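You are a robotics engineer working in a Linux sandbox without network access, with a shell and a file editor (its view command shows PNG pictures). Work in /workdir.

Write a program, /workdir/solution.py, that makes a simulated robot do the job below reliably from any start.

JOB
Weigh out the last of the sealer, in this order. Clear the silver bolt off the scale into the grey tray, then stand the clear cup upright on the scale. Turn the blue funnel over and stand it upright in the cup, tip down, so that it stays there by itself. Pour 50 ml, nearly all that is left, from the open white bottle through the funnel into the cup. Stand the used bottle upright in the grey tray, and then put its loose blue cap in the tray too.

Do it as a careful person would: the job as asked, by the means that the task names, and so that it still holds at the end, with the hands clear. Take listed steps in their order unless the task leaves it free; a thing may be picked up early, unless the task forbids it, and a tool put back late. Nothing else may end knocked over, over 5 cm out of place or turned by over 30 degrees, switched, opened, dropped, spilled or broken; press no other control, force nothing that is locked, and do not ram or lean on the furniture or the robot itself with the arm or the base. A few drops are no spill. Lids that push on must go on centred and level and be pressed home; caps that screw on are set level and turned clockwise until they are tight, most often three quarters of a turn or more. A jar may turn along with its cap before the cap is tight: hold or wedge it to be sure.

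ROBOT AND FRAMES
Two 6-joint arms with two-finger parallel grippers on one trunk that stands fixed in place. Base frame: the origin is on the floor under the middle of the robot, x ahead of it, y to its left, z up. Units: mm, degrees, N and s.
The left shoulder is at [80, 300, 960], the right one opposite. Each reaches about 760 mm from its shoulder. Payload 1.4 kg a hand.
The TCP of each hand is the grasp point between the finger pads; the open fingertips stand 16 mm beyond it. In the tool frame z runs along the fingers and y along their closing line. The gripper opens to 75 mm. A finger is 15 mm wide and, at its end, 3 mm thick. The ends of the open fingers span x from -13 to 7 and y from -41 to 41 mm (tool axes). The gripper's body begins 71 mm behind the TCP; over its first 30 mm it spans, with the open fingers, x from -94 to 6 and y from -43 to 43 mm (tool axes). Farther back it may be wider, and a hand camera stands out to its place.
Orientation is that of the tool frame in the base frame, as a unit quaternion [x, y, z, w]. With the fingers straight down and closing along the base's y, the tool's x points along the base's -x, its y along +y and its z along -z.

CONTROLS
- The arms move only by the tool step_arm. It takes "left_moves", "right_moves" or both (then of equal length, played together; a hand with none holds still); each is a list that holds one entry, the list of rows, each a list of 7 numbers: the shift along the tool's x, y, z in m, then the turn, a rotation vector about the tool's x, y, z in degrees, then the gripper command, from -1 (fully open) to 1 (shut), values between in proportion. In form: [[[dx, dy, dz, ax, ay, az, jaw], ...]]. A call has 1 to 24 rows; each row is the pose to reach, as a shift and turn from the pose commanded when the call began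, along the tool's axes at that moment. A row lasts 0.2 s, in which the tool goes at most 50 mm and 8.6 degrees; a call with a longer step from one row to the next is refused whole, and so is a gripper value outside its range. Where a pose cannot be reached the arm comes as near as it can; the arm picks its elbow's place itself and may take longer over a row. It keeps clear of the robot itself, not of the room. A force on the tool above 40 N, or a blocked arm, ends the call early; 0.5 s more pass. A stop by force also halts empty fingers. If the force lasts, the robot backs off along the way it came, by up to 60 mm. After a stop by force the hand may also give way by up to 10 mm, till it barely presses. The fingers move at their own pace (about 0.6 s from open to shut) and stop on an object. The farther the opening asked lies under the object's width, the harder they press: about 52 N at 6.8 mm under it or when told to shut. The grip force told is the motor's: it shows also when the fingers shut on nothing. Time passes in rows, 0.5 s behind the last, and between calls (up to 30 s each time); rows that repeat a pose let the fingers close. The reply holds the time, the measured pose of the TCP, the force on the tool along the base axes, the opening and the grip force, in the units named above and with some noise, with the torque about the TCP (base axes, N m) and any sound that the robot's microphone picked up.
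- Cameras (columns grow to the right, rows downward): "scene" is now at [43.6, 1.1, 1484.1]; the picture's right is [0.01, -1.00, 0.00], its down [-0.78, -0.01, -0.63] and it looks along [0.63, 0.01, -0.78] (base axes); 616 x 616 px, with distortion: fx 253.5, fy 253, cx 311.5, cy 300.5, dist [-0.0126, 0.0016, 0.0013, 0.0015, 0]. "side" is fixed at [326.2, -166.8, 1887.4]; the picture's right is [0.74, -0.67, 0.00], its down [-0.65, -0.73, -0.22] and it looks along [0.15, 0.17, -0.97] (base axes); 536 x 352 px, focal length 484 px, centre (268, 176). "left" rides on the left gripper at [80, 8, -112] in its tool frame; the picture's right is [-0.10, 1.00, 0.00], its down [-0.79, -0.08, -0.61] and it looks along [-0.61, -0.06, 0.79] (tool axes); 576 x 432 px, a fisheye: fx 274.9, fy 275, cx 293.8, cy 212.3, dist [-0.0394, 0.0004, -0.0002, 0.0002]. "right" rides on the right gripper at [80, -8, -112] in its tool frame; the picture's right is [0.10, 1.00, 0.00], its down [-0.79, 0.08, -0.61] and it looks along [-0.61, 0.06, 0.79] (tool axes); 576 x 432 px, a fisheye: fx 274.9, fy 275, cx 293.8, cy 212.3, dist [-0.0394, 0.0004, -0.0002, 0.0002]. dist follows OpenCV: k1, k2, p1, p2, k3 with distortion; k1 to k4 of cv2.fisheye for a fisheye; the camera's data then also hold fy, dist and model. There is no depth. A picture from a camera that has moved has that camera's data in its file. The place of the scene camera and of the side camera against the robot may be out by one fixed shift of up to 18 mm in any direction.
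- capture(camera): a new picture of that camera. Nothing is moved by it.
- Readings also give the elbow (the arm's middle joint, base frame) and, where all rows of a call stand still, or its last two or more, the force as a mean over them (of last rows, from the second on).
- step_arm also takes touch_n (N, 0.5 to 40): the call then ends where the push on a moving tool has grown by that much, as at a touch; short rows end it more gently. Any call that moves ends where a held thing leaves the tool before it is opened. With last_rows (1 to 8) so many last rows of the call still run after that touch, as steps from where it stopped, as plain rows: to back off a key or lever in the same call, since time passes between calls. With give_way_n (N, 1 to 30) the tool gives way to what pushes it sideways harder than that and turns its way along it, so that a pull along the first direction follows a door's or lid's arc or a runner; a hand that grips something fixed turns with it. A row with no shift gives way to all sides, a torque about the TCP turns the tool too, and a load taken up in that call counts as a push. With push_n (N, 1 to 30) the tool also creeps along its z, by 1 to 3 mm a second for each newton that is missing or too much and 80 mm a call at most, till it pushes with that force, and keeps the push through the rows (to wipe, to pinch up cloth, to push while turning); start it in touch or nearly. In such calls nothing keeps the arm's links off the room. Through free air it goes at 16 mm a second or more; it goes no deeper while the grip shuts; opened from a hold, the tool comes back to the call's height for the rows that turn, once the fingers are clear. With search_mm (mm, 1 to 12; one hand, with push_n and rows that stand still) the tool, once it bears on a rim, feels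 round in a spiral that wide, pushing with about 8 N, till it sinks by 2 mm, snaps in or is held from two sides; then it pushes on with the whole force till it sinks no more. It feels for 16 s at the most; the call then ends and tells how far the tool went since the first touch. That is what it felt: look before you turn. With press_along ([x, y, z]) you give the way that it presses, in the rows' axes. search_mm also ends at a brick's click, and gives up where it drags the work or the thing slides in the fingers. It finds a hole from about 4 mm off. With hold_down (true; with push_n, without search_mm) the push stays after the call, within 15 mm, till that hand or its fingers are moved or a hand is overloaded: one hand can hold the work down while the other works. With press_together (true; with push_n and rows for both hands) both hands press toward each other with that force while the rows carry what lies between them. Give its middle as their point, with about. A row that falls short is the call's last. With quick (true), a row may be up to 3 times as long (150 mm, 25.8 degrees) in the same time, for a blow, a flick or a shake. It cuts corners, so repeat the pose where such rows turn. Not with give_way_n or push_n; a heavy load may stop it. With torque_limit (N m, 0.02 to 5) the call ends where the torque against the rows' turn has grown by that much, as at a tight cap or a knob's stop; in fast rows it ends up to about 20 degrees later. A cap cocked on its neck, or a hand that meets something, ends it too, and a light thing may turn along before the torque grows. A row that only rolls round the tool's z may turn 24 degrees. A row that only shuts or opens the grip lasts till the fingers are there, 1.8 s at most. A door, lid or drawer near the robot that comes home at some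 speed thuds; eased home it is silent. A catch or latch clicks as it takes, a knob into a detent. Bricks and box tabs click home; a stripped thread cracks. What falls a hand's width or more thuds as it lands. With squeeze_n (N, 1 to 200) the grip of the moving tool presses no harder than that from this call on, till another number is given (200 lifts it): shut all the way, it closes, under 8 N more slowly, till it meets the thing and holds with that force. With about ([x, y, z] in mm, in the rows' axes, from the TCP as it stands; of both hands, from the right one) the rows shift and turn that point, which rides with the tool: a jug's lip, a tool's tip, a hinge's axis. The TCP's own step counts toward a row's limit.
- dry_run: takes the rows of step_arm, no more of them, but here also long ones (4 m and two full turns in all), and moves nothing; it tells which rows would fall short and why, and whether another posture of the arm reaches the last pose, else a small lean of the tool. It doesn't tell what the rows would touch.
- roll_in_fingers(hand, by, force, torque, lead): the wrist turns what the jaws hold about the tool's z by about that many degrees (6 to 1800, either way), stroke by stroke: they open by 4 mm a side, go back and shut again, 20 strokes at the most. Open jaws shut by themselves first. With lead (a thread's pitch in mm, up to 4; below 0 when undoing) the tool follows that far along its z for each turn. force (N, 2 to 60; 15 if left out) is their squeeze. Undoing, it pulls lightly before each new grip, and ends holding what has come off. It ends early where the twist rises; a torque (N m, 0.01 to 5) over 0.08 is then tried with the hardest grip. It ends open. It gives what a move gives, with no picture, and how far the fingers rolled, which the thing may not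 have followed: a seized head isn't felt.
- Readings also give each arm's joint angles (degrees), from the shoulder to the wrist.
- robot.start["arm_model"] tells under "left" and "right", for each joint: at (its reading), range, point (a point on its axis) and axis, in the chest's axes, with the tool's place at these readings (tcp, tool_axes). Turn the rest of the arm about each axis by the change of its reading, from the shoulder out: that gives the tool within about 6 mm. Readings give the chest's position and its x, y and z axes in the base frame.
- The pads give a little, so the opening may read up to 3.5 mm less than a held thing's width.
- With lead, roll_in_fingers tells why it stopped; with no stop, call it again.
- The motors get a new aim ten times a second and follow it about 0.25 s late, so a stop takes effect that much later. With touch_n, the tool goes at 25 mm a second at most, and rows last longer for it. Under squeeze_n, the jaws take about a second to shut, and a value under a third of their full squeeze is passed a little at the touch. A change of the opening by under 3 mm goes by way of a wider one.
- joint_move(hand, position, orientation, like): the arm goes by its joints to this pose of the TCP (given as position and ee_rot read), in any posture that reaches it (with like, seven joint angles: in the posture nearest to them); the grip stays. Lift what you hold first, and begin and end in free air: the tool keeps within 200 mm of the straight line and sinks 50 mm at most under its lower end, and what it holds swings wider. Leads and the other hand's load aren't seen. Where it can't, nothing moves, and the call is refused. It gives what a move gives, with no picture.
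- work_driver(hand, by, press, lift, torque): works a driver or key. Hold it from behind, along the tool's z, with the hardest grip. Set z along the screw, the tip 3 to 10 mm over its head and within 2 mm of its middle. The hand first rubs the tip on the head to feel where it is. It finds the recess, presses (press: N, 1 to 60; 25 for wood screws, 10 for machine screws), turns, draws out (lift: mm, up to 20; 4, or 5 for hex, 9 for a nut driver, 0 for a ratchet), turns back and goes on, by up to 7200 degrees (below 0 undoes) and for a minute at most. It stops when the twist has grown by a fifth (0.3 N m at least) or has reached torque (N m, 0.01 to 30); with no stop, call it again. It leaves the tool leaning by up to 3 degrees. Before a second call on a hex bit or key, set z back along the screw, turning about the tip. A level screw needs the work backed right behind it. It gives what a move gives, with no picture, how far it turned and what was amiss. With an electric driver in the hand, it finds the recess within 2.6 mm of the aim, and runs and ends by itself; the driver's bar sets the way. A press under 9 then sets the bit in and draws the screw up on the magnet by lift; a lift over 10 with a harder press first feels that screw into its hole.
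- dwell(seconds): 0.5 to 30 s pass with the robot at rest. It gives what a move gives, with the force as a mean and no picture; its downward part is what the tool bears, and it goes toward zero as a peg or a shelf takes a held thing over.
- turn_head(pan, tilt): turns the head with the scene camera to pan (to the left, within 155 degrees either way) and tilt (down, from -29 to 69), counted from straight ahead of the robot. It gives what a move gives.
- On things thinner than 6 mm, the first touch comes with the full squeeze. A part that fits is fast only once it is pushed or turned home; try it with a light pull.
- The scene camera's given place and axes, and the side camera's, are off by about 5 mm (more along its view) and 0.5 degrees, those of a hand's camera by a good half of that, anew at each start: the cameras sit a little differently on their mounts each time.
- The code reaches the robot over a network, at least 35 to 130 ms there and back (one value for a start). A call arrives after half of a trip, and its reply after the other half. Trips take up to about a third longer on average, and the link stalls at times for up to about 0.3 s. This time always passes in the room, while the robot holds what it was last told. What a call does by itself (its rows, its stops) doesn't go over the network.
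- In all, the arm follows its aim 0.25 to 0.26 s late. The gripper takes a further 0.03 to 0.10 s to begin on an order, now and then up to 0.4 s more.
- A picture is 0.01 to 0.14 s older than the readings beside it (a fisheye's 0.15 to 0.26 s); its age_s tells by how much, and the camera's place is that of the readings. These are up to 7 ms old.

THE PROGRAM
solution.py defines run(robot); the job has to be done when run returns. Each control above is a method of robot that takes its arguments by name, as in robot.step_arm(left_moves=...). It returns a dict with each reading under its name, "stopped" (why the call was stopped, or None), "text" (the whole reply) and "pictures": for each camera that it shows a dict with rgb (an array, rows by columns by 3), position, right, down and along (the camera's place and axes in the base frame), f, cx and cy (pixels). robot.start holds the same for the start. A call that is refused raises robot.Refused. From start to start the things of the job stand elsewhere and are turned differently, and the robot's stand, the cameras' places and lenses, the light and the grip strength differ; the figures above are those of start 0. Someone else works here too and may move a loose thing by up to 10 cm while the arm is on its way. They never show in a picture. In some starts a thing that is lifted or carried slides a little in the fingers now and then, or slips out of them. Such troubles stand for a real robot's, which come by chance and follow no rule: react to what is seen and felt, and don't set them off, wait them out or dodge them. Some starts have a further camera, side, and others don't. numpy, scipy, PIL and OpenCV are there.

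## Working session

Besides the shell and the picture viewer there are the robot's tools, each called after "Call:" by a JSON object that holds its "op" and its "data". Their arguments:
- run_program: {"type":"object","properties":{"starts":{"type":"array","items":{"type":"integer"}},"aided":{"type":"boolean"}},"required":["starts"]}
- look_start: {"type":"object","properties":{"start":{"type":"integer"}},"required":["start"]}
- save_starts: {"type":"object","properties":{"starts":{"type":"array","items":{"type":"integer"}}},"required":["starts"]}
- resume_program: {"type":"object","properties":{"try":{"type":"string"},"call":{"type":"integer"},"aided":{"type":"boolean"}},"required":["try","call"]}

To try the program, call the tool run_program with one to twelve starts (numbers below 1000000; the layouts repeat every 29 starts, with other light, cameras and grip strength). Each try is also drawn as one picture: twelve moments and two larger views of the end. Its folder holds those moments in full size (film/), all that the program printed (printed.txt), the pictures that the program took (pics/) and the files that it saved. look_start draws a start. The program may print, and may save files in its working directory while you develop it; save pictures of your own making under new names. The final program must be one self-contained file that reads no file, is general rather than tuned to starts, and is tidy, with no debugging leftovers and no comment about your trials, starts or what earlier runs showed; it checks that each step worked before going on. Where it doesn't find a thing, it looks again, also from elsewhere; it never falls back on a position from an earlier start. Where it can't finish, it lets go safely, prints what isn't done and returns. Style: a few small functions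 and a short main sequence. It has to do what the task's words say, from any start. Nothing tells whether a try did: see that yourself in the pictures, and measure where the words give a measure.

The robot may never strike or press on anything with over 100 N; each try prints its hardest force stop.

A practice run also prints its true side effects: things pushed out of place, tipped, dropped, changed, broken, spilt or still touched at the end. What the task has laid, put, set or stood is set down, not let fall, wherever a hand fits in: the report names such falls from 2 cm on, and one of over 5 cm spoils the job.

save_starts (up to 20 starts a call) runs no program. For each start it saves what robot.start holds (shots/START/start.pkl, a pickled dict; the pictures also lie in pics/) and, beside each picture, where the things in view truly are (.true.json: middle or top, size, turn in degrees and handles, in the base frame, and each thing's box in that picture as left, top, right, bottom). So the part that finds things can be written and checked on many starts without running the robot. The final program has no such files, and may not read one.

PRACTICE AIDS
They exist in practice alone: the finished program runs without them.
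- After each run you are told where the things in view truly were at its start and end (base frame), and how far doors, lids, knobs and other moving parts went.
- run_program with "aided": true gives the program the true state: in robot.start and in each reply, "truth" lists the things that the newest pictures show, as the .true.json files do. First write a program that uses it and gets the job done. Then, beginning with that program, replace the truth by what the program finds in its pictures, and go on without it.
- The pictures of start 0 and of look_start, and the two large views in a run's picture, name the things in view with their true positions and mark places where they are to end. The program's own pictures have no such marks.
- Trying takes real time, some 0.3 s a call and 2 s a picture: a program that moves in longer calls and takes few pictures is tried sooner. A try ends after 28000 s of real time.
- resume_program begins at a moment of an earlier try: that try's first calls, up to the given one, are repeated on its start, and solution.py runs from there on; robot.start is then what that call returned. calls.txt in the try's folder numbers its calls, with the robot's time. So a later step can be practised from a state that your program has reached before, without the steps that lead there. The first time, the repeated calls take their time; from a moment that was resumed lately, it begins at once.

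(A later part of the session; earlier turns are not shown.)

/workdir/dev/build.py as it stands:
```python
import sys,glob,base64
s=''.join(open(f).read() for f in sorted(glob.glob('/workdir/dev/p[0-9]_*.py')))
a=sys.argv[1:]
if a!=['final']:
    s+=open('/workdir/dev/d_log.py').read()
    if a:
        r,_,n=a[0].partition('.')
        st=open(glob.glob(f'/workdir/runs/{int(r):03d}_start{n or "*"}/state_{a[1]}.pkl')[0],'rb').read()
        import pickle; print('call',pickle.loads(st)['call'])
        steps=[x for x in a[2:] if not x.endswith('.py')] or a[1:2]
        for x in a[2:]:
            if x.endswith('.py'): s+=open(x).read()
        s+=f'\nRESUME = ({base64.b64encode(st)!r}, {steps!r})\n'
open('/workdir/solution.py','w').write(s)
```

```bash
cd /workdir/dev; python3 ev.py 31 | grep -v '^$' | sed 's/|CLEAR_BOLT//; s/|STAND_/|/g' | cut -c1-420; python3 ev.py 21 | grep -o "END funnel [0-9.]*" | tr '\n' ' '; grep -h "look" ../runs/031_start442/trace.txt | sed -n '8,20p' | sed 's/err.*gap/gap/' | cut -c1-200
```

```text
start327  r+bolt(9) [32]boltv[1,-1,0] t2>0 |CUP l+cup(62) [61]cupv[-1,-1,-2] t3>0 |FUNNEL l+funnel(16) [87]funnel[0,-2,1] r+funnel(8) |SEAT_FUNNEL |POUR r+bottle(65) |STOW_BOTTLE |STOW_CAP r+cap(32) [325]bottle[0,-2,0] END funnel 179.0 cup [ 0. -9.] 
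start332  r+bolt(56) [33]boltv[-3,-1,-1] t15>0 |CUP l+cup(61) |FUNNEL l+funnel(17) [82]funnel[0,-2,1] r+funnel(8) |SEAT_FUNNEL |POUR r+bottle(63) [242]funnel[-4,6,-1] t179>175 |STOW_BOTTLE |STOW_CAP r+cap(33) [336]cap[2,-1,0] END funnel 175.0 cup [  0. -17.] 
start412  r+bolt(8) [30]boltv[-1,0,-3] t8>0 |CUP l+cup(61) |FUNNEL l+funnel(17) r+funnel(7) |SEAT_FUNNEL [120]funnelv[0,2,-1] |POUR r+bottle(63) |STOW_BOTTLE |STOW_CAP r+cap(32) END funnel 180.0 cup [  5. -13.] 
start439  r+bolt(8) [23]bolt[2,1,0] [32]boltv[-1,-1,-3] t8>0 |CUP l+cup(61) |FUNNEL l+funnel(16) [82]funnel[0,-2,1] r+funnel(6) |SEAT_FUNNEL [118]funnelv[-3,4,-1] t179>175 [119]funnel[-2,0,0] |POUR r+bottle(64) [141]bottle[-2,0,0] |STOW_BOTTLE |STOW_CAP r+cap(33) END funnel 174.0 cup [ 9. -9.] 
start442  l+bolt(8) [24]bolt[1,2,0] r+bolt(8) [56]bolt[3,3,-1] [66]boltv[1,1,0] t2>0 [67]bolt[-4,-1,0] |CUP l+cup(61) |FUNNEL l+funnel(16) [117]funnel[0,-2,1] r+funnel(8) |SEAT_FUNNEL |POUR r+bottle(64) |STOW_BOTTLE |STOW_CAP r+cap(33) [371]bolt[0,2,0] [371]tray[-2,2,0] [371]capv[0,2,-1] END funnel 179.0 cup [ -2. -16.] 
start445  r+bolt(8) [21]bolt[0,0,0] t0>2 [30]boltv[3,0,-7] t16>0 |CUP [41]cup[30,94,0] l+cup(61) |FUNNEL l+funnel(16) [93]funnel[0,-2,1] r+funnel(7) |SEAT_FUNNEL |POUR r+bottle(63) [150]bottle[0,-2,0] |STOW_BOTTLE |STOW_CAP r+cap(33) [341]cap[2,0,0] [350]bottle[0,2,0] END funnel 179.0 cup [ 6. -9.] 
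start466  r+bolt(8) [34]boltv[2,1,-6] t14>0 [35]bolt[-3,-1,0] |CUP l+cup(62) |FUNNEL l+funnel(17) r+funnel(5) |SEAT_FUNNEL |POUR r+bottle(64) [147]bottle[-2,2,0] |STOW_BOTTLE |STOW_CAP r+cap(33) [342]capv[1,0,0] t2>0 END funnel 179.0 cup [ -5. -20.] 
start487  r+bolt(57) [33]boltv[-2,1,-1] t16>0 |CUP l+cup(62) |FUNNEL l+funnel(16) [85]funnel[0,-2,1] r+funnel(8) |SEAT_FUNNEL |POUR r+bottle(65) |STOW_BOTTLE |STOW_CAP r+cap(32) [377]bolt[1,4,0] [377]tray[1,5,0] [377]bottle[2,4,0] [377]capv[1,4,0] [378]cap[-3,-1,0] END funnel 179.0 cup [19. -3.] 
END funnel 179.0 END funnel 179.0 END funnel 179.0 END funnel 180.0 END funnel 179.0 END funnel 180.0 END funnel 180.0 END funnel 180.0 END funnel 179.0 END funnel 179.0 END funnel 180.0 END funnel 179.0 [50] look r gap 44.1 sca 0.63/0.9 (0 0 0); tra 0.48/0.3 (-2 -1 1); fun 0.66/0.8 (1 2 1); bot 0.61/0.5 (-1 0 0); bol 0.24/0.9 (-3 -0 -0)
[61] look r gap 8.4 sca 0.91/0.2 (0 0 0); tra 0.84/0.9 (-1 -2 1); bol 0.02/0.3 (-4 -1 -0)
[70] look r gap 20.4 sca 0.84/0.2 (0 0 0); tra 0.75/1.0 (-0 -0 1); bot 0.61/0.3 (-1 -0 0); bol 0.14/0.7 (4 0 -2)
[76] look l gap 75.0 sca 0.64/0.5 (0 0 0); tra 0.63/0.6 (-0 -1 1); fun 0.84/0.9 (1 1 1); bot 0.49/1.0 (-0 -1 0); cap 0.79/1.0 (-1 0 0); cup 0.68/0.9 (-0 0 0)
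[79] look l gap 75.0 sca 0.66/0.4 (0 0 0); tra 0.73/0.4 (0 -1 1); fun 0.89/0.4 (2 1 1); bot 0.54/0.9 (0 -1 0); cap 0.77/1.0 (-1 -0 0); cup 0.60/0.8 (1 -0 0)
[82] look l gap 75.0 sca 0.59/0.4 (0 0 0); tra 0.75/0.3 (0 -1 1); fun 0.88/0.3 (2 1 1); bot 0.58/1.0 (-0 -1 0); cap 0.76/1.0 (-1 -0 0); cup 0.62/0.7 (-1 -0 0); bol 0.02/0.2 (4 -0 -2)
[92] look l gap 60.3 sca 0.62/0.4 (0 0 0); tra 0.77/0.7 (-1 -1 1); bot 0.62/1.0 (-0 -1 0); cup 0.26/0.5 (1 -0 0); bol 0.17/0.9 (4 -0 -2)
[101] look l gap 72.3 sca 0.76/0.3 (0 0 0); tra 0.78/0.4 (-1 -2 1); fun 0.81/0.3 (1 1 1); bot 0.58/1.0 (-0 -1 0); cap 0.89/0.2 (-1 -0 0); cup 0.21/0.2 (1 2 0); bol 0.14/0.8 (4 -1 -2)
[107] look l gap 45.3 sca 0.75/0.3 (0 0 0); tra 0.75/0.5 (-1 -2 1); fun 0.79/0.5 (1 -1 1); cup 0.55/0.9 (1 1 0); bol 0.04/0.7 (4 -1 -2)
[110] look l gap 45.3 sca 0.77/0.5 (0 0 0); tra 0.67/0.5 (-1 -2 1); fun 0.73/0.9 (0 -1 1); cup 0.37/1.0 (1 0 0); bol 0.18/0.8 (3 -1 -2)
[113] look l gap 45.3 sca 0.83/0.3 (0 0 0); tra 0.83/0.2 (-1 -2 1); fun 0.67/0.8 (0 -1 1); cup 0.22/1.0 (1 0 0); bol 0.25/0.2 (3 -1 -2)
[122] look l gap 16.5 sca 0.74/0.5 (0 0 0); tra 0.71/0.1 (-1 -2 1); fun 0.64/0.7 (1 1 1) t80/79; cap 0.80/1.0 (-1 -1 0); cup 0.76/0.4 (2 0 0)
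[125] look r gap 36.0 sca 0.71/0.6 (0 0 0); tra 0.56/0.7 (-1 -2 1); fun 0.65/0.8 (1 0 1) t79/79; bot 0.54/1.0 (1 -1 0); cap 0.85/0.4 (-0 -1 0); cup 0.77/0.7 (2 0 0); bol 0.12/0.5 (4 -1 -2)
```

```bash
cd /workdir/dev; python3 build.py final; cp ../solution.py final_c.py; cd ..; wc -l solution.py; awk 'length>120' solution.py; python3 -c "import solution"; grep -n -B3 -A1 '^# -----' solution.py | head -60
```

```text
1461 solution.py
25-    """A step could not be done."""
26-
27-
28:# ---------------------------------------------------------------- poses and arm geometry
29-
--
135-    return [finger, finger * [1, -1, 1]] + HAND_BODY
136-
137-
138:# ---------------------------------------------------------------- shapes of the things
139-
--
296-    T = pose((*place[:2], BENCH if thing in (scale, tray) else floor_at((*place[:2], BENCH))), turn("z", yaw))
297-    return T @ pose((-29, 0, 8.5), turn("y", 90)) if thing is bolt else T
298-
299:# ---------------------------------------------------------------- fitting outlines to pictures
300-
--
463-    return fit
464-
465-
466:# ---------------------------------------------------------------- the bolt, too shiny to have a clear outline
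467-
--
527-    return fit
528-
529-
530:# ---------------------------------------------------------------- reading the scale
531-
--
588-    return fit
589-
590-
591:# ---------------------------------------------------------------- an arm
592-
--
820-        return view
821-
822-
823:# ---------------------------------------------------------------- keeping track of the things
824-
--
1011-        arm.grip = inv(thing.T) @ arm.T
1012-
1013-
1014:# ---------------------------------------------------------------- picking and placing
1015-
--
1240-    return bench.holder(thing)
1241-
1242-
1243:# ---------------------------------------------------------------- the steps of the job
1244-
```

Call:
{"op": "run_program", "data": {"starts": [335,336,337,338,339,340,341,342,343,344,345,346]}}

```text
start 335: the program ran to its end; ended at 567 s after 377 calls; force stops 0; side effects: none; picture: runs/032_start335/film.png
truly, at the start (base frame, mm): bolt middle [537.0, 142.0, 827.0], turned 155.0 degrees; scrap tray middle [556.0, -255.0, 822.0], turned -93.0 degrees; mixing cup middle [410.0, 230.0, 835.0], turned -90.0 degrees; kitchen scale pan top [588.0, 100.0, 818.0], turned -90.0 degrees; funnel middle [550.0, 290.0, 862.0], turned -90.0 degrees; laminate sealer bottle middle [439.0, -78.0, 884.0], turned -43.0 degrees; lid middle [410.0, 20.0, 808.0], turned -90.0 degrees; kitchen scale tare button middle [484.0, 45.0, 819.0], slid to -0.0 (shut 0.0, open 2.0); toggle clamp lever middle [729.0, -247.0, 917.0], turned to -0.0 degrees (shut 0.0, open 62.0); kitchen scale middle [570.0, 100.0, 809.0], turned -90.0 degrees; thick router burr middle [650.0, 515.0, 833.0], turned -90.0 degrees; burr stand middle [650.0, 530.0, 815.0], turned -90.0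 degrees; slim router burr middle [650.0, 545.0, 833.0], turned -90.0 degrees; medium router burr middle [650.0, 575.0, 833.0], turned -90.0 degrees; carbon offcut middle [815.0, -429.0, 911.0], turned -90.0 degrees
truly, at the end (base frame, mm): bolt middle [568.0, -251.0, 813.0], turned -178.0 degrees; scrap tray middle [555.0, -251.0, 822.0], turned -93.0 degrees; mixing cup middle [573.0, 83.0, 853.0], turned -120.0 degrees; kitchen scale pan top [588.0, 100.0, 818.0], turned -90.0 degrees; funnel middle [566.0, 97.0, 884.0], turned 134.0 degrees; laminate sealer bottle middle [579.0, -304.0, 888.0], turned -74.0 degrees; lid middle [531.0, -211.0, 812.0], turned -122.0 degrees; kitchen scale tare button middle [484.0, 45.0, 819.0], slid to -0.0 (shut 0.0, open 2.0); toggle clamp lever middle [729.0, -247.0, 917.0], turned to -0.0 degrees (shut 0.0, open 62.0); kitchen scale middle [570.0, 100.0, 809.0], turned -90.0 degrees; thick router burr middle [650.0, 515.0, 833.0], turned -90.0 degrees
truly, parts that move: kitchen scale tare button slides from 0 (shut) to 2 (open) mm: -0 at the start, -0 to -0 on the way, -0 at the end; toggle clamp lever turns from 0 (shut) to 62 (open) degrees: -0 at the start, -0 to -0 on the way, -0 at the end; toggle clamp arm turns from -1 (shut) to 100 (open) degrees: 0 at the start, 0 to 0 on the way, 0 at the end
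The scale has gained 50 g of sealer.

start 336: the program ran to its end; ended at 658 s after 422 calls; force stops 0; side effects: none; picture: runs/032_start336/film.png
truly, at the start (base frame, mm): bolt middle [622.0, 33.0, 827.0], turned -142.0 degrees; scrap tray middle [679.0, -234.0, 822.0], turned -95.0 degrees; mixing cup middle [460.0, 130.0, 835.0], turned -90.0 degrees; kitchen scale pan top [638.0, 0.0, 818.0], turned -90.0 degrees; funnel middle [600.0, 190.0, 862.0], turned -90.0 degrees; laminate sealer bottle middle [458.0, -267.0, 884.0], turned 31.0 degrees; lid middle [460.0, -80.0, 808.0], turned -90.0 degrees; thick router burr middle [700.0, 415.0, 833.0], turned -90.0 degrees; burr stand middle [700.0, 430.0, 815.0], turned -90.0 degrees; slim router burr middle [700.0, 445.0, 833.0], turned -90.0 degrees; kitchen scale tare button middle [534.0, -55.0, 819.0], slid to -0.0 (shut 0.0, open 2.0); medium router burr middle [700.0, 475.0, 833.0], turned -90.0 degrees; kitchen scale middle [620.0, 0.0, 809.0], turned -90.0 degrees
truly, at the end (base frame, mm): bolt middle [673.0, -226.0, 813.0], turned 171.0 degrees; scrap tray middle [679.0, -233.0, 822.0], turned -95.0 degrees; mixing cup middle [624.0, -11.0, 853.0], turned -96.0 degrees; kitchen scale pan top [638.0, 0.0, 818.0], turned -90.0 degrees; funnel middle [627.0, 0.0, 884.0], turned 93.0 degrees; laminate sealer bottle middle [689.0, -285.0, 888.0], turned 12.0 degrees; lid middle [657.0, -189.0, 812.0], turned -125.0 degrees; kitchen scale tare button middle [534.0, -55.0, 819.0], slid to -0.0 (shut 0.0, open 2.0); thick router burr middle [700.0, 415.0, 833.0], turned -90.0 degrees
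truly, parts that move: kitchen scale tare button slides from 0 (shut) to 2 (open) mm: -0 at the start, -0 to -0 on the way, -0 at the end; toggle clamp lever turns from 0 (shut) to 62 (open) degrees: -0 at the start, -0 to -0 on the way, -0 at the end; toggle clamp arm turns from -1 (shut) to 100 (open) degrees: 0 at the start, 0 to 0 on the way, 0 at the end
Trouble: the right hand missed the bolt
The scale has gained 50 g of sealer.

start 337: the program ran to its end; ended at 563 s after 373 calls; force stops 0; side effects: none; picture: runs/032_start337/film.png
truly, at the start (base frame, mm): bolt middle [632.0, 130.0, 827.0], turned -42.0 degrees; scrap tray middle [619.0, -220.0, 822.0], turned 157.0 degrees; mixing cup middle [460.0, 230.0, 835.0], turned -90.0 degrees; kitchen scale pan top [638.0, 100.0, 818.0], turned -90.0 degrees; funnel middle [600.0, 290.0, 862.0], turned -90.0 degrees; laminate sealer bottle middle [430.0, -198.0, 884.0], turned -73.0 degrees; lid middle [460.0, 20.0, 808.0], turned -90.0 degrees; kitchen scale tare button middle [534.0, 45.0, 819.0], slid to -0.0 (shut 0.0, open 2.0); kitchen scale middle [620.0, 100.0, 809.0], turned -90.0 degrees; thick router burr middle [700.0, 515.0, 833.0], turned -90.0 degrees; toggle clamp lever middle [779.0, -247.0, 917.0], turned to -0.0 degrees (shut 0.0, open 62.0); burr stand middle [700.0, 530.0, 815.0], turned -90.0 degrees; slim router burr middle [700.0, 545.0, 833.0], turned -90.0 degrees; medium router burr middle [700.0, 575.0, 833.0], turned -90.0 degrees
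truly, at the end (base frame, mm): bolt middle [613.0, -237.0, 813.0], turned -128.0 degrees; scrap tray middle [619.0, -220.0, 822.0], turned 157.0 degrees; mixing cup middle [616.0, 85.0, 853.0], turned -101.0 degrees; kitchen scale pan top [638.0, 100.0, 818.0], turned -90.0 degrees; funnel middle [606.0, 102.0, 884.0], turned 133.0 degrees; laminate sealer bottle middle [655.0, -261.0, 888.0], turned -91.0 degrees; lid middle [574.0, -188.0, 812.0], turned -162.0 degrees; kitchen scale tare button middle [534.0, 45.0, 819.0], slid to -0.0 (shut 0.0, open 2.0)
truly, parts that move: kitchen scale tare button slides from 0 (shut) to 2 (open) mm: -0 at the start, -0 to -0 on the way, -0 at the end; toggle clamp lever turns from 0 (shut) to 62 (open) degrees: -0 at the start, -0 to -0 on the way, -0 at the end; toggle clamp arm turns from -1 (shut) to 100 (open) degrees: 0 at the start, 0 to 0 on the way, 0 at the end
The scale has gained 51 g of sealer.

start 338: the program ran to its end; ended at 613 s after 409 calls; force stops 0; side effects: none; picture: runs/032_start338/film.png
truly, at the start (base frame, mm): bolt middle [640.0, 114.0, 827.0], turned 35.0 degrees; scrap tray middle [602.0, -156.0, 822.0], turned -172.0 degrees; mixing cup middle [410.0, 180.0, 835.0], turned -90.0 degrees; kitchen scale pan top [588.0, 50.0, 818.0], turned -90.0 degrees; funnel middle [550.0, 240.0, 862.0], turned -90.0 degrees; laminate sealer bottle middle [397.0, -137.0, 884.0], turned 103.0 degrees; lid middle [410.0, -30.0, 808.0], turned -90.0 degrees; thick router burr middle [650.0, 465.0, 833.0], turned -90.0 degrees; kitchen scale middle [570.0, 50.0, 809.0], turned -90.0 degrees; kitchen scale tare button middle [484.0, -5.0, 819.0], slid to -0.0 (shut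 0.0, open 2.0); burr stand middle [650.0, 480.0, 815.0], turned -90.0 degrees; toggle clamp lever middle [729.0, -297.0, 917.0], turned to -0.0 degrees (shut 0.0, open 62.0); medium router burr middle [650.0, 525.0, 833.0], turned -90.0 degrees; spindle tool middle [790.0, 141.0, 867.0], turned 0.0 degrees
truly, at the end (base frame, mm): bolt middle [629.0, -188.0, 812.0], turned -5.0 degrees; scrap tray middle [602.0, -155.0, 822.0], turned -172.0 degrees; mixing cup middle [578.0, 38.0, 853.0], turned -98.0 degrees; kitchen scale pan top [588.0, 50.0, 818.0], turned -90.0 degrees; funnel middle [576.0, 51.0, 884.0], turned 122.0 degrees; laminate sealer bottle middle [652.0, -122.0, 888.0], turned 93.0 degrees; lid middle [551.0, -164.0, 812.0], turned -112.0 degrees; thick router burr middle [650.0, 465.0, 833.0], turned -90.0 degrees; toggle clamp lever middle [729.0, -297.0, 917.0], turned to -0.0 degrees (shut 0.0, open 62.0); slim router burr middle [650.0, 495.0, 833.0], turned -90.0 degrees; burr stand middle [650.0, 480.0, 815.0], turned -90.0 degrees; medium router burr middle [650.0, 525.0, 833.0], turned -90.0 degrees
truly, parts that move: kitchen scale tare button slides from 0 (shut) to 2 (open) mm: -0 at the start, -0 to -0 on the way, -0 at the end; toggle clamp lever turns from 0 (shut) to 62 (open) degrees: -0 at the start, -0 to -0 on the way, -0 at the end; toggle clamp arm turns from -1 (shut) to 100 (open) degrees: 0 at the start, 0 to 0 on the way, 0 at the end
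Trouble: the right hand missed the bolt
The scale has gained 51 g of sealer.

start 339: the program ran to its end; ended at 665 s after 478 calls; force stops 0; side effects: none; picture: runs/032_start339/film.png
truly, at the start (base frame, mm): bolt middle [471.0, 66.0, 827.0], turned -147.0 degrees; scrap tray middle [555.0, -275.0, 822.0], turned 63.0 degrees; mixing cup middle [360.0, 130.0, 835.0], turned -90.0 degrees; kitchen scale pan top [538.0, 0.0, 818.0], turned -90.0 degrees; funnel middle [500.0, 190.0, 862.0], turned -90.0 degrees; laminate sealer bottle middle [329.0, -190.0, 884.0], turned 3.0 degrees; lid middle [360.0, -80.0, 808.0], turned -90.0 degrees; thick router burr middle [600.0, 415.0, 833.0], turned -90.0 degrees; burr stand middle [600.0, 430.0, 815.0], turned -90.0 degrees; slim router burr middle [600.0, 445.0, 833.0], turned -90.0 degrees; kitchen scale tare button middle [434.0, -55.0, 819.0], slid to -0.0 (shut 0.0, open 2.0); toggle clamp lever middle [679.0, -347.0, 917.0], turned to -0.0 degrees (shut 0.0, open 62.0); kitchen scale middle [520.0, 0.0, 809.0], turned -90.0 degrees; spindle tool middle [740.0, 91.0, 867.0], turned 0.0 degrees; black router burr middle [740.0, -69.0, 850.0], turned 0.0 degrees; toggle clamp arm middle [818.0, -347.0, 916.0], turned to 0.0 degrees (shut -1.0, open 100.0)
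truly, at the end (base frame, mm): bolt middle [567.0, -283.0, 813.0], turned 166.0 degrees; scrap tray middle [555.0, -276.0, 822.0], turned 62.0 degrees; mixing cup middle [540.0, -3.0, 853.0], turned -90.0 degrees; kitchen scale pan top [538.0, 0.0, 818.0], turned -90.0 degrees; funnel middle [541.0, 12.0, 884.0], turned 108.0 degrees; laminate sealer bottle middle [555.0, -333.0, 888.0], turned -77.0 degrees; lid middle [562.0, -238.0, 812.0], turned -125.0 degrees; thick router burr middle [600.0, 415.0, 833.0], turned -90.0 degrees; toggle clamp lever middle [679.0, -347.0, 917.0], turned to -0.0 degrees (shut 0.0, open 62.0); slim router burr middle [600.0, 445.0, 833.0], turned -90.0 degrees; burr stand middle [600.0, 430.0, 815.0], turned -90.0 degrees; medium router burr middle [600.0, 475.0, 833.0], turned -90.0 degrees; kitchen scale tare button middle [434.0, -55.0, 819.0], slid to -0.0 (shut 0.0, open 2.0)
truly, parts that move: kitchen scale tare button slides from 0 (shut) to 2 (open) mm: -0 at the start, -0 to -0 on the way, -0 at the end; toggle clamp lever turns from 0 (shut) to 62 (open) degrees: -0 at the start, -0 to -0 on the way, -0 at the end; toggle clamp arm turns from -1 (shut) to 100 (open) degrees: 0 at the start, 0 to 0 on the way, 0 at the end
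The scale has gained 51 g of sealer.
Trouble: the place for the cap keeps changing
Trouble: the place for the cap keeps changing
Trouble: the place for the cap keeps changing
Trouble: the place for the cap keeps changing

start 340: the program ran to its end; ended at 566 s after 392 calls; force stops 0; side effects: none; picture: runs/032_start340/film.png
truly, at the start (base frame, mm): bolt middle [667.0, 96.0, 827.0], turned 72.0 degrees; scrap tray middle [621.0, -249.0, 822.0], turned 101.0 degrees; mixing cup middle [410.0, 230.0, 835.0], turned -90.0 degrees; kitchen scale pan top [588.0, 100.0, 818.0], turned -90.0 degrees; funnel middle [550.0, 290.0, 862.0], turned -90.0 degrees; laminate sealer bottle middle [398.0, -171.0, 884.0], turned -4.0 degrees; lid middle [410.0, 20.0, 808.0], turned -90.0 degrees; kitchen scale tare button middle [484.0, 45.0, 819.0], slid to -0.0 (shut 0.0, open 2.0); toggle clamp lever middle [729.0, -247.0, 917.0], turned to -0.0 degrees (shut 0.0, open 62.0); kitchen scale middle [570.0, 100.0, 809.0], turned -90.0 degrees; thick router burr middle [650.0, 515.0, 833.0], turned -90.0 degrees; burr stand middle [650.0, 530.0, 815.0], turned -90.0 degrees; slim router burr middle [650.0, 545.0, 833.0], turned -90.0 degrees; medium router burr middle [650.0, 575.0, 833.0], turned -90.0 degrees; carbon offcut middle [815.0, -429.0, 911.0], turned -90.0 degrees
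truly, at the end (base frame, mm): bolt middle [609.0, -248.0, 813.0], turned 4.0 degrees; scrap tray middle [620.0, -246.0, 822.0], turned 100.0 degrees; mixing cup middle [570.0, 81.0, 853.0], turned -102.0 degrees; kitchen scale pan top [588.0, 100.0, 818.0], turned -90.0 degrees; funnel middle [566.0, 92.0, 884.0], turned 135.0 degrees; laminate sealer bottle middle [606.0, -302.0, 888.0], turned -55.0 degrees; lid middle [573.0, -203.0, 812.0], turned -122.0 degrees; kitchen scale tare button middle [484.0, 45.0, 819.0], slid to -0.0 (shut 0.0, open 2.0); kitchen scale middle [570.0, 100.0, 809.0], turned -90.0 degrees; toggle clamp lever middle [729.0, -247.0, 917.0], turned to -0.0 degrees (shut 0.0, open 62.0); thick router burr middle [650.0, 515.0, 833.0], turned -90.0 degrees
truly, parts that move: kitchen scale tare button slides from 0 (shut) to 2 (open) mm: -0 at the start, -0 to -0 on the way, -0 at the end; toggle clamp lever turns from 0 (shut) to 62 (open) degrees: -0 at the start, -0 to -0 on the way, -0 at the end; toggle clamp arm turns from -1 (shut) to 100 (open) degrees: 0 at the start, 0 to 0 on the way, 0 at the end
The scale has gained 51 g of sealer.

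start 341: the program ran to its end; ended at 550 s after 369 calls; force stops 0; side effects: none; picture: runs/032_start341/film.png
truly, at the start (base frame, mm): bolt middle [601.0, 85.0, 827.0], turned -151.0 degrees; scrap tray middle [619.0, -204.0, 822.0], turned 97.0 degrees; mixing cup middle [410.0, 180.0, 835.0], turned -90.0 degrees; kitchen scale pan top [588.0, 50.0, 818.0], turned -90.0 degrees; funnel middle [550.0, 240.0, 862.0], turned -90.0 degrees; laminate sealer bottle middle [469.0, -223.0, 884.0], turned -117.0 degrees; lid middle [410.0, -30.0, 808.0], turned -90.0 degrees; thick router burr middle [650.0, 465.0, 833.0], turned -90.0 degrees; kitchen scale middle [570.0, 50.0, 809.0], turned -90.0 degrees; burr stand middle [650.0, 480.0, 815.0], turned -90.0 degrees; kitchen scale tare button middle [484.0, -5.0, 819.0], slid to -0.0 (shut 0.0, open 2.0); slim router burr middle [650.0, 495.0, 833.0], turned -90.0 degrees; medium router burr middle [650.0, 525.0, 833.0], turned -90.0 degrees; spindle tool middle [790.0, 141.0, 867.0], turned 0.0 degrees; toggle clamp lever middle [729.0, -297.0, 917.0], turned to -0.0 degrees (shut 0.0, open 62.0)
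truly, at the end (base frame, mm): bolt middle [636.0, -202.0, 813.0], turned 158.0 degrees; scrap tray middle [619.0, -204.0, 822.0], turned 97.0 degrees; mixing cup middle [580.0, 41.0, 853.0], turned -99.0 degrees; kitchen scale pan top [588.0, 50.0, 818.0], turned -90.0 degrees; funnel middle [575.0, 55.0, 884.0], turned 122.0 degrees; laminate sealer bottle middle [637.0, -148.0, 888.0], turned -128.0 degrees; lid middle [596.0, -249.0, 812.0], turned -121.0 degrees; thick router burr middle [650.0, 465.0, 833.0], turned -90.0 degrees; toggle clamp lever middle [729.0, -297.0, 917.0], turned to -0.0 degrees (shut 0.0, open 62.0); slim router burr middle [650.0, 495.0, 833.0], turned -90.0 degrees; burr stand middle [650.0, 480.0, 815.0], turned -90.0 degrees; kitchen scale tare button middle [484.0, -5.0, 819.0], slid to -0.0 (shut 0.0, open 2.0); medium router burr middle [650.0, 525.0, 833.0], turned -90.0 degrees
truly, parts that move: kitchen scale tare button slides from 0 (shut) to 2 (open) mm: -0 at the start, -0 to -0 on the way, -0 at the end; toggle clamp lever turns from 0 (shut) to 62 (open) degrees: -0 at the start, -0 to -0 on the way, -0 at the end; toggle clamp arm turns from -1 (shut) to 100 (open) degrees: 0 at the start, 0 to 0 on the way, 0 at the end
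Trouble: the right hand missed the bolt
The scale has gained 51 g of sealer.
Trouble: the place for the cap keeps changing

start 342: the program ran to its end; ended at 638 s after 418 calls; force stops 0; side effects: none; picture: runs/032_start342/film.png
truly, at the start (base frame, mm): bolt middle [583.0, 21.0, 827.0], turned -64.0 degrees; scrap tray middle [564.0, -273.0, 822.0], turned -126.0 degrees; mixing cup middle [360.0, 130.0, 835.0], turned -90.0 degrees; kitchen scale pan top [538.0, 0.0, 818.0], turned -90.0 degrees; funnel middle [500.0, 190.0, 862.0], turned -90.0 degrees; laminate sealer bottle middle [371.0, -164.0, 884.0], turned 122.0 degrees; lid middle [360.0, -80.0, 808.0], turned -90.0 degrees; burr stand middle [600.0, 430.0, 815.0], turned -90.0 degrees; kitchen scale tare button middle [434.0, -55.0, 819.0], slid to -0.0 (shut 0.0, open 2.0); toggle clamp lever middle [679.0, -347.0, 917.0], turned to -0.0 degrees (shut 0.0, open 62.0); kitchen scale middle [520.0, 0.0, 809.0], turned -90.0 degrees; spindle tool middle [740.0, 91.0, 867.0], turned 0.0 degrees; black router burr middle [740.0, -69.0, 850.0], turned 0.0 degrees; toggle clamp arm middle [818.0, -347.0, 916.0], turned to 0.0 degrees (shut -1.0, open 100.0); collet nut middle [740.0, -42.0, 850.0], turned 0.0 degrees; carbon offcut middle [765.0, -529.0, 911.0], turned -90.0 degrees
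truly, at the end (base frame, mm): bolt middle [526.0, -281.0, 813.0], turned -119.0 degrees; scrap tray middle [564.0, -273.0, 822.0], turned -126.0 degrees; mixing cup middle [542.0, -2.0, 853.0], turned -101.0 degrees; kitchen scale pan top [538.0, 0.0, 818.0], turned -90.0 degrees; funnel middle [542.0, 13.0, 884.0], turned 104.0 degrees; laminate sealer bottle middle [559.0, -331.0, 888.0], turned 65.0 degrees; lid middle [576.0, -237.0, 812.0], turned -135.0 degrees; thick router burr middle [600.0, 415.0, 833.0], turned -90.0 degrees; slim router burr middle [600.0, 445.0, 833.0], turned -90.0 degrees; toggle clamp lever middle [679.0, -347.0, 917.0], turned to -0.0 degrees (shut 0.0, open 62.0); burr stand middle [600.0, 430.0, 815.0], turned -90.0 degrees; medium router burr middle [600.0, 475.0, 833.0], turned -90.0 degrees; kitchen scale tare button middle [434.0, -55.0, 819.0], slid to -0.0 (shut 0.0, open 2.0)
truly, parts that move: kitchen scale tare button slides from 0 (shut) to 2 (open) mm: -0 at the start, -0 to -0 on the way, -0 at the end; toggle clamp lever turns from 0 (shut) to 62 (open) degrees: -0 at the start, -0 to -0 on the way, -0 at the end; toggle clamp arm turns from -1 (shut) to 100 (open) degrees: 0 at the start, 0 to 0 on the way, 0 at the end
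Trouble: the right arm stopped: stopped in row 5 (right hand): the held thing left the tool; the commanded pose is now the measured one
The scale has gained 51 g of sealer.

start 343: the program ran to its end; ended at 567 s after 364 calls; force stops 0; side effects: none; picture: runs/032_start343/film.png
truly, at the start (base frame, mm): bolt middle [531.0, 24.0, 827.0], turned 166.0 degrees; scrap tray middle [571.0, -242.0, 822.0], turned 7.0 degrees; mixing cup middle [360.0, 180.0, 835.0], turned -90.0 degrees; kitchen scale pan top [538.0, 50.0, 818.0], turned -90.0 degrees; funnel middle [500.0, 240.0, 862.0], turned -90.0 degrees; laminate sealer bottle middle [333.0, -159.0, 884.0], turned -93.0 degrees; lid middle [360.0, -30.0, 808.0], turned -90.0 degrees; thick router burr middle [600.0, 465.0, 833.0], turned -90.0 degrees; burr stand middle [600.0, 480.0, 815.0], turned -90.0 degrees; toggle clamp lever middle [679.0, -297.0, 917.0], turned to -0.0 degrees (shut 0.0, open 62.0); slim router burr middle [600.0, 495.0, 833.0], turned -90.0 degrees; kitchen scale middle [520.0, 50.0, 809.0], turned -90.0 degrees; kitchen scale tare button middle [434.0, -5.0, 819.0], slid to -0.0 (shut 0.0, open 2.0); medium router burr middle [600.0, 525.0, 833.0], turned -90.0 degrees; spindle tool middle [740.0, 141.0, 867.0], turned 0.0 degrees; toggle clamp arm middle [818.0, -297.0, 916.0], turned to 0.0 degrees (shut -1.0, open 100.0)
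truly, at the end (base frame, mm): bolt middle [559.0, -230.0, 813.0], turned 112.0 degrees; scrap tray middle [571.0, -242.0, 822.0], turned 7.0 degrees; mixing cup middle [539.0, 47.0, 853.0], turned -96.0 degrees; kitchen scale pan top [538.0, 50.0, 818.0], turned -90.0 degrees; funnel middle [537.0, 59.0, 884.0], turned 116.0 degrees; laminate sealer bottle middle [601.0, -219.0, 888.0], turned 164.0 degrees; lid middle [518.0, -247.0, 812.0], turned -126.0 degrees; thick router burr middle [600.0, 465.0, 833.0], turned -90.0 degrees; toggle clamp lever middle [679.0, -297.0, 917.0], turned to -0.0 degrees (shut 0.0, open 62.0); slim router burr middle [600.0, 495.0, 833.0], turned -90.0 degrees; burr stand middle [600.0, 480.0, 815.0], turned -90.0 degrees; medium router burr middle [600.0, 525.0, 833.0], turned -90.0 degrees; kitchen scale middle [520.0, 50.0, 809.0], turned -90.0 degrees; kitchen scale tare button middle [434.0, -5.0, 819.0], slid to -0.0 (shut 0.0, open 2.0)
truly, parts that move: toggle clamp lever turns from 0 (shut) to 62 (open) degrees: -0 at the start, -0 to -0 on the way, -0 at the end; kitchen scale tare button slides from 0 (shut) to 2 (open) mm: -0 at the start, -0 to -0 on the way, -0 at the end; toggle clamp arm turns from -1 (shut) to 100 (open) degrees: 0 at the start, 0 to 0 on the way, 0 at the end
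The scale has gained 50 g of sealer.

start 344: the program ran to its end; ended at 603 s after 387 calls; force stops 0; side effects: none; picture: runs/032_start344/film.png
truly, at the start (base frame, mm): bolt middle [545.0, 32.0, 827.0], turned -89.0 degrees; scrap tray middle [566.0, -387.0, 822.0], turned 133.0 degrees; mixing cup middle [410.0, 130.0, 835.0], turned -90.0 degrees; kitchen scale pan top [588.0, 0.0, 818.0], turned -90.0 degrees; funnel middle [550.0, 190.0, 862.0], turned -90.0 degrees; laminate sealer bottle middle [383.0, -174.0, 884.0], turned -49.0 degrees; lid middle [410.0, -80.0, 808.0], turned -90.0 degrees; kitchen scale tare button middle [484.0, -55.0, 819.0], slid to -0.0 (shut 0.0, open 2.0); burr stand middle [650.0, 430.0, 815.0], turned -90.0 degrees; medium router burr middle [650.0, 475.0, 833.0], turned -90.0 degrees; toggle clamp lever middle [729.0, -347.0, 917.0], turned to -0.0 degrees (shut 0.0, open 62.0); kitchen scale middle [570.0, 0.0, 809.0], turned -90.0 degrees; spindle tool middle [790.0, 91.0, 867.0], turned 0.0 degrees
truly, at the end (base frame, mm): bolt middle [521.0, -375.0, 813.0], turned 153.0 degrees; scrap tray middle [565.0, -382.0, 822.0], turned 133.0 degrees; mixing cup middle [584.0, -5.0, 853.0], turned -94.0 degrees; kitchen scale pan top [588.0, 0.0, 818.0], turned -90.0 degrees; funnel middle [588.0, 9.0, 884.0], turned 102.0 degrees; laminate sealer bottle middle [551.0, -328.0, 888.0], turned -107.0 degrees; lid middle [582.0, -425.0, 812.0], turned -105.0 degrees; kitchen scale tare button middle [484.0, -55.0, 819.0], slid to -0.0 (shut 0.0, open 2.0); thick router burr middle [650.0, 415.0, 833.0], turned -90.0 degrees; slim router burr middle [650.0, 445.0, 833.0], turned -90.0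 degrees; toggle clamp lever middle [729.0, -347.0, 917.0], turned to -0.0 degrees (shut 0.0, open 62.0); burr stand middle [650.0, 430.0, 815.0], turned -90.0 degrees; medium router burr middle [650.0, 475.0, 833.0], turned -90.0 degrees
truly, parts that move: kitchen scale tare button slides from 0 (shut) to 2 (open) mm: -0 at the start, -0 to -0 on the way, -0 at the end; toggle clamp lever turns from 0 (shut) to 62 (open) degrees: -0 at the start, -0 to -0 on the way, -0 at the end; toggle clamp arm turns from -1 (shut) to 100 (open) degrees: 0 at the start, 0 to 0 on the way, 0 at the end
Trouble: the bolt slipped out of the right hand
The scale has gained 51 g of sealer.

start 345: the program ran to its end; ended at 577 s after 358 calls; force stops 0; side effects: none; picture: runs/032_start345/film.png
truly, at the start (base frame, mm): bolt middle [632.0, 49.0, 827.0], turned -172.0 degrees; scrap tray middle [616.0, -326.0, 822.0], turned -174.0 degrees; mixing cup middle [410.0, 180.0, 835.0], turned -90.0 degrees; kitchen scale pan top [588.0, 50.0, 818.0], turned -90.0 degrees; funnel middle [550.0, 240.0, 862.0], turned -90.0 degrees; laminate sealer bottle middle [439.0, -201.0, 884.0], turned 124.0 degrees; lid middle [410.0, -30.0, 808.0], turned -90.0 degrees; thick router burr middle [650.0, 465.0, 833.0], turned -90.0 degrees; kitchen scale middle [570.0, 50.0, 809.0], turned -90.0 degrees; kitchen scale tare button middle [484.0, -5.0, 819.0], slid to -0.0 (shut 0.0, open 2.0); burr stand middle [650.0, 480.0, 815.0], turned -90.0 degrees; toggle clamp lever middle [729.0, -297.0, 917.0], turned to -0.0 degrees (shut 0.0, open 62.0); medium router burr middle [650.0, 525.0, 833.0], turned -90.0 degrees; spindle tool middle [790.0, 141.0, 867.0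], turned 0.0 degrees
truly, at the end (base frame, mm): bolt middle [564.0, -370.0, 813.0], turned 160.0 degrees; scrap tray middle [616.0, -326.0, 822.0], turned -174.0 degrees; mixing cup middle [576.0, 39.0, 853.0], turned -99.0 degrees; kitchen scale pan top [588.0, 50.0, 818.0], turned -90.0 degrees; funnel middle [572.0, 53.0, 884.0], turned 127.0 degrees; laminate sealer bottle middle [632.0, -352.0, 888.0], turned 117.0 degrees; lid middle [571.0, -318.0, 812.0], turned -146.0 degrees; thick router burr middle [650.0, 465.0, 833.0], turned -90.0 degrees; toggle clamp lever middle [729.0, -297.0, 917.0], turned to -0.0 degrees (shut 0.0, open 62.0); slim router burr middle [650.0, 495.0, 833.0], turned -90.0 degrees; burr stand middle [650.0, 480.0, 815.0], turned -90.0 degrees
truly, parts that move: kitchen scale tare button slides from 0 (shut) to 2 (open) mm: -0 at the start, -0 to -0 on the way, -0 at the end; toggle clamp lever turns from 0 (shut) to 62 (open) degrees: -0 at the start, -0 to -0 on the way, -0 at the end; toggle clamp arm turns from -1 (shut) to 100 (open) degrees: 0 at the start, 0 to 0 on the way, 0 at the end
The scale has gained 50 g of sealer.

start 346: the program ran to its end; ended at 530 s after 334 calls; force stops 0; side effects: none; picture: runs/032_start346/film.png
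truly, at the start (base frame, mm): bolt middle [527.0, -21.0, 827.0], turned 12.0 degrees; scrap tray middle [541.0, -357.0, 822.0], turned -157.0 degrees; mixing cup middle [360.0, 130.0, 835.0], turned -90.0 degrees; kitchen scale pan top [538.0, 0.0, 818.0], turned -90.0 degrees; funnel middle [500.0, 190.0, 862.0], turned -90.0 degrees; laminate sealer bottle middle [426.0, -165.0, 884.0], turned 115.0 degrees; lid middle [360.0, -80.0, 808.0], turned -90.0 degrees; thick router burr middle [600.0, 415.0, 833.0], turned -90.0 degrees; burr stand middle [600.0, 430.0, 815.0], turned -90.0 degrees; kitchen scale tare button middle [434.0, -55.0, 819.0], slid to -0.0 (shut 0.0, open 2.0); toggle clamp lever middle [679.0, -347.0, 917.0], turned to -0.0 degrees (shut 0.0, open 62.0); kitchen scale middle [520.0, 0.0, 809.0], turned -90.0 degrees; spindle tool middle [740.0, 91.0, 867.0], turned 0.0 degrees; black router burr middle [740.0, -69.0, 850.0], turned 0.0 degrees; toggle clamp arm middle [818.0, -347.0, 916.0], turned to 0.0 degrees (shut -1.0, open 100.0); collet nut middle [740.0, -42.0, 850.0], turned 0.0 degrees
truly, at the end (base frame, mm): bolt middle [573.0, -394.0, 813.0], turned 6.0 degrees; scrap tray middle [543.0, -361.0, 822.0], turned -155.0 degrees; mixing cup middle [542.0, -3.0, 853.0], turned -93.0 degrees; kitchen scale pan top [538.0, 0.0, 818.0], turned -90.0 degrees; funnel middle [546.0, 9.0, 884.0], turned 85.0 degrees; laminate sealer bottle middle [567.0, -318.0, 888.0], turned 51.0 degrees; lid middle [503.0, -377.0, 812.0], turned -107.0 degrees; toggle clamp lever middle [679.0, -347.0, 917.0], turned to -0.0 degrees (shut 0.0, open 62.0); burr stand middle [600.0, 430.0, 815.0], turned -90.0 degrees; kitchen scale tare button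 middle [434.0, -55.0, 819.0], slid to -0.0 (shut 0.0, open 2.0)
truly, parts that move: kitchen scale tare button slides from 0 (shut) to 2 (open) mm: -0 at the start, -0 to -0 on the way, -0 at the end; toggle clamp lever turns from 0 (shut) to 62 (open) degrees: -0 at the start, -0 to -0 on the way, -0 at the end; toggle clamp arm turns from -1 (shut) to 100 (open) degrees: 0 at the start, 0 to 0 on the way, 0 at the end
The scale has gained 51 g of sealer.
```

```bash
cd /workdir; ls; ls -d runs/032_*; cmp solution.py dev/final_c.py && echo same; wc -l solution.py dev/p*.py
```

```text
dev
pics
runs
shots
solution.py
start0
runs/032_start335
runs/032_start336
runs/032_start337
runs/032_start338
runs/032_start339
runs/032_start340
runs/032_start341
runs/032_start342
runs/032_start343
runs/032_start344
runs/032_start345
runs/032_start346
same
  1461 solution.py
   136 dev/p1_geometry.py
   161 dev/p2_things.py
   292 dev/p3_vision.py
   232 dev/p4_arm.py
   191 dev/p5_look.py
   449 dev/p6_task.py
    12 dev/pf.py
    15 dev/pr.py
    11 dev/pv.py
    12 dev/pz.py
  2972 total
```

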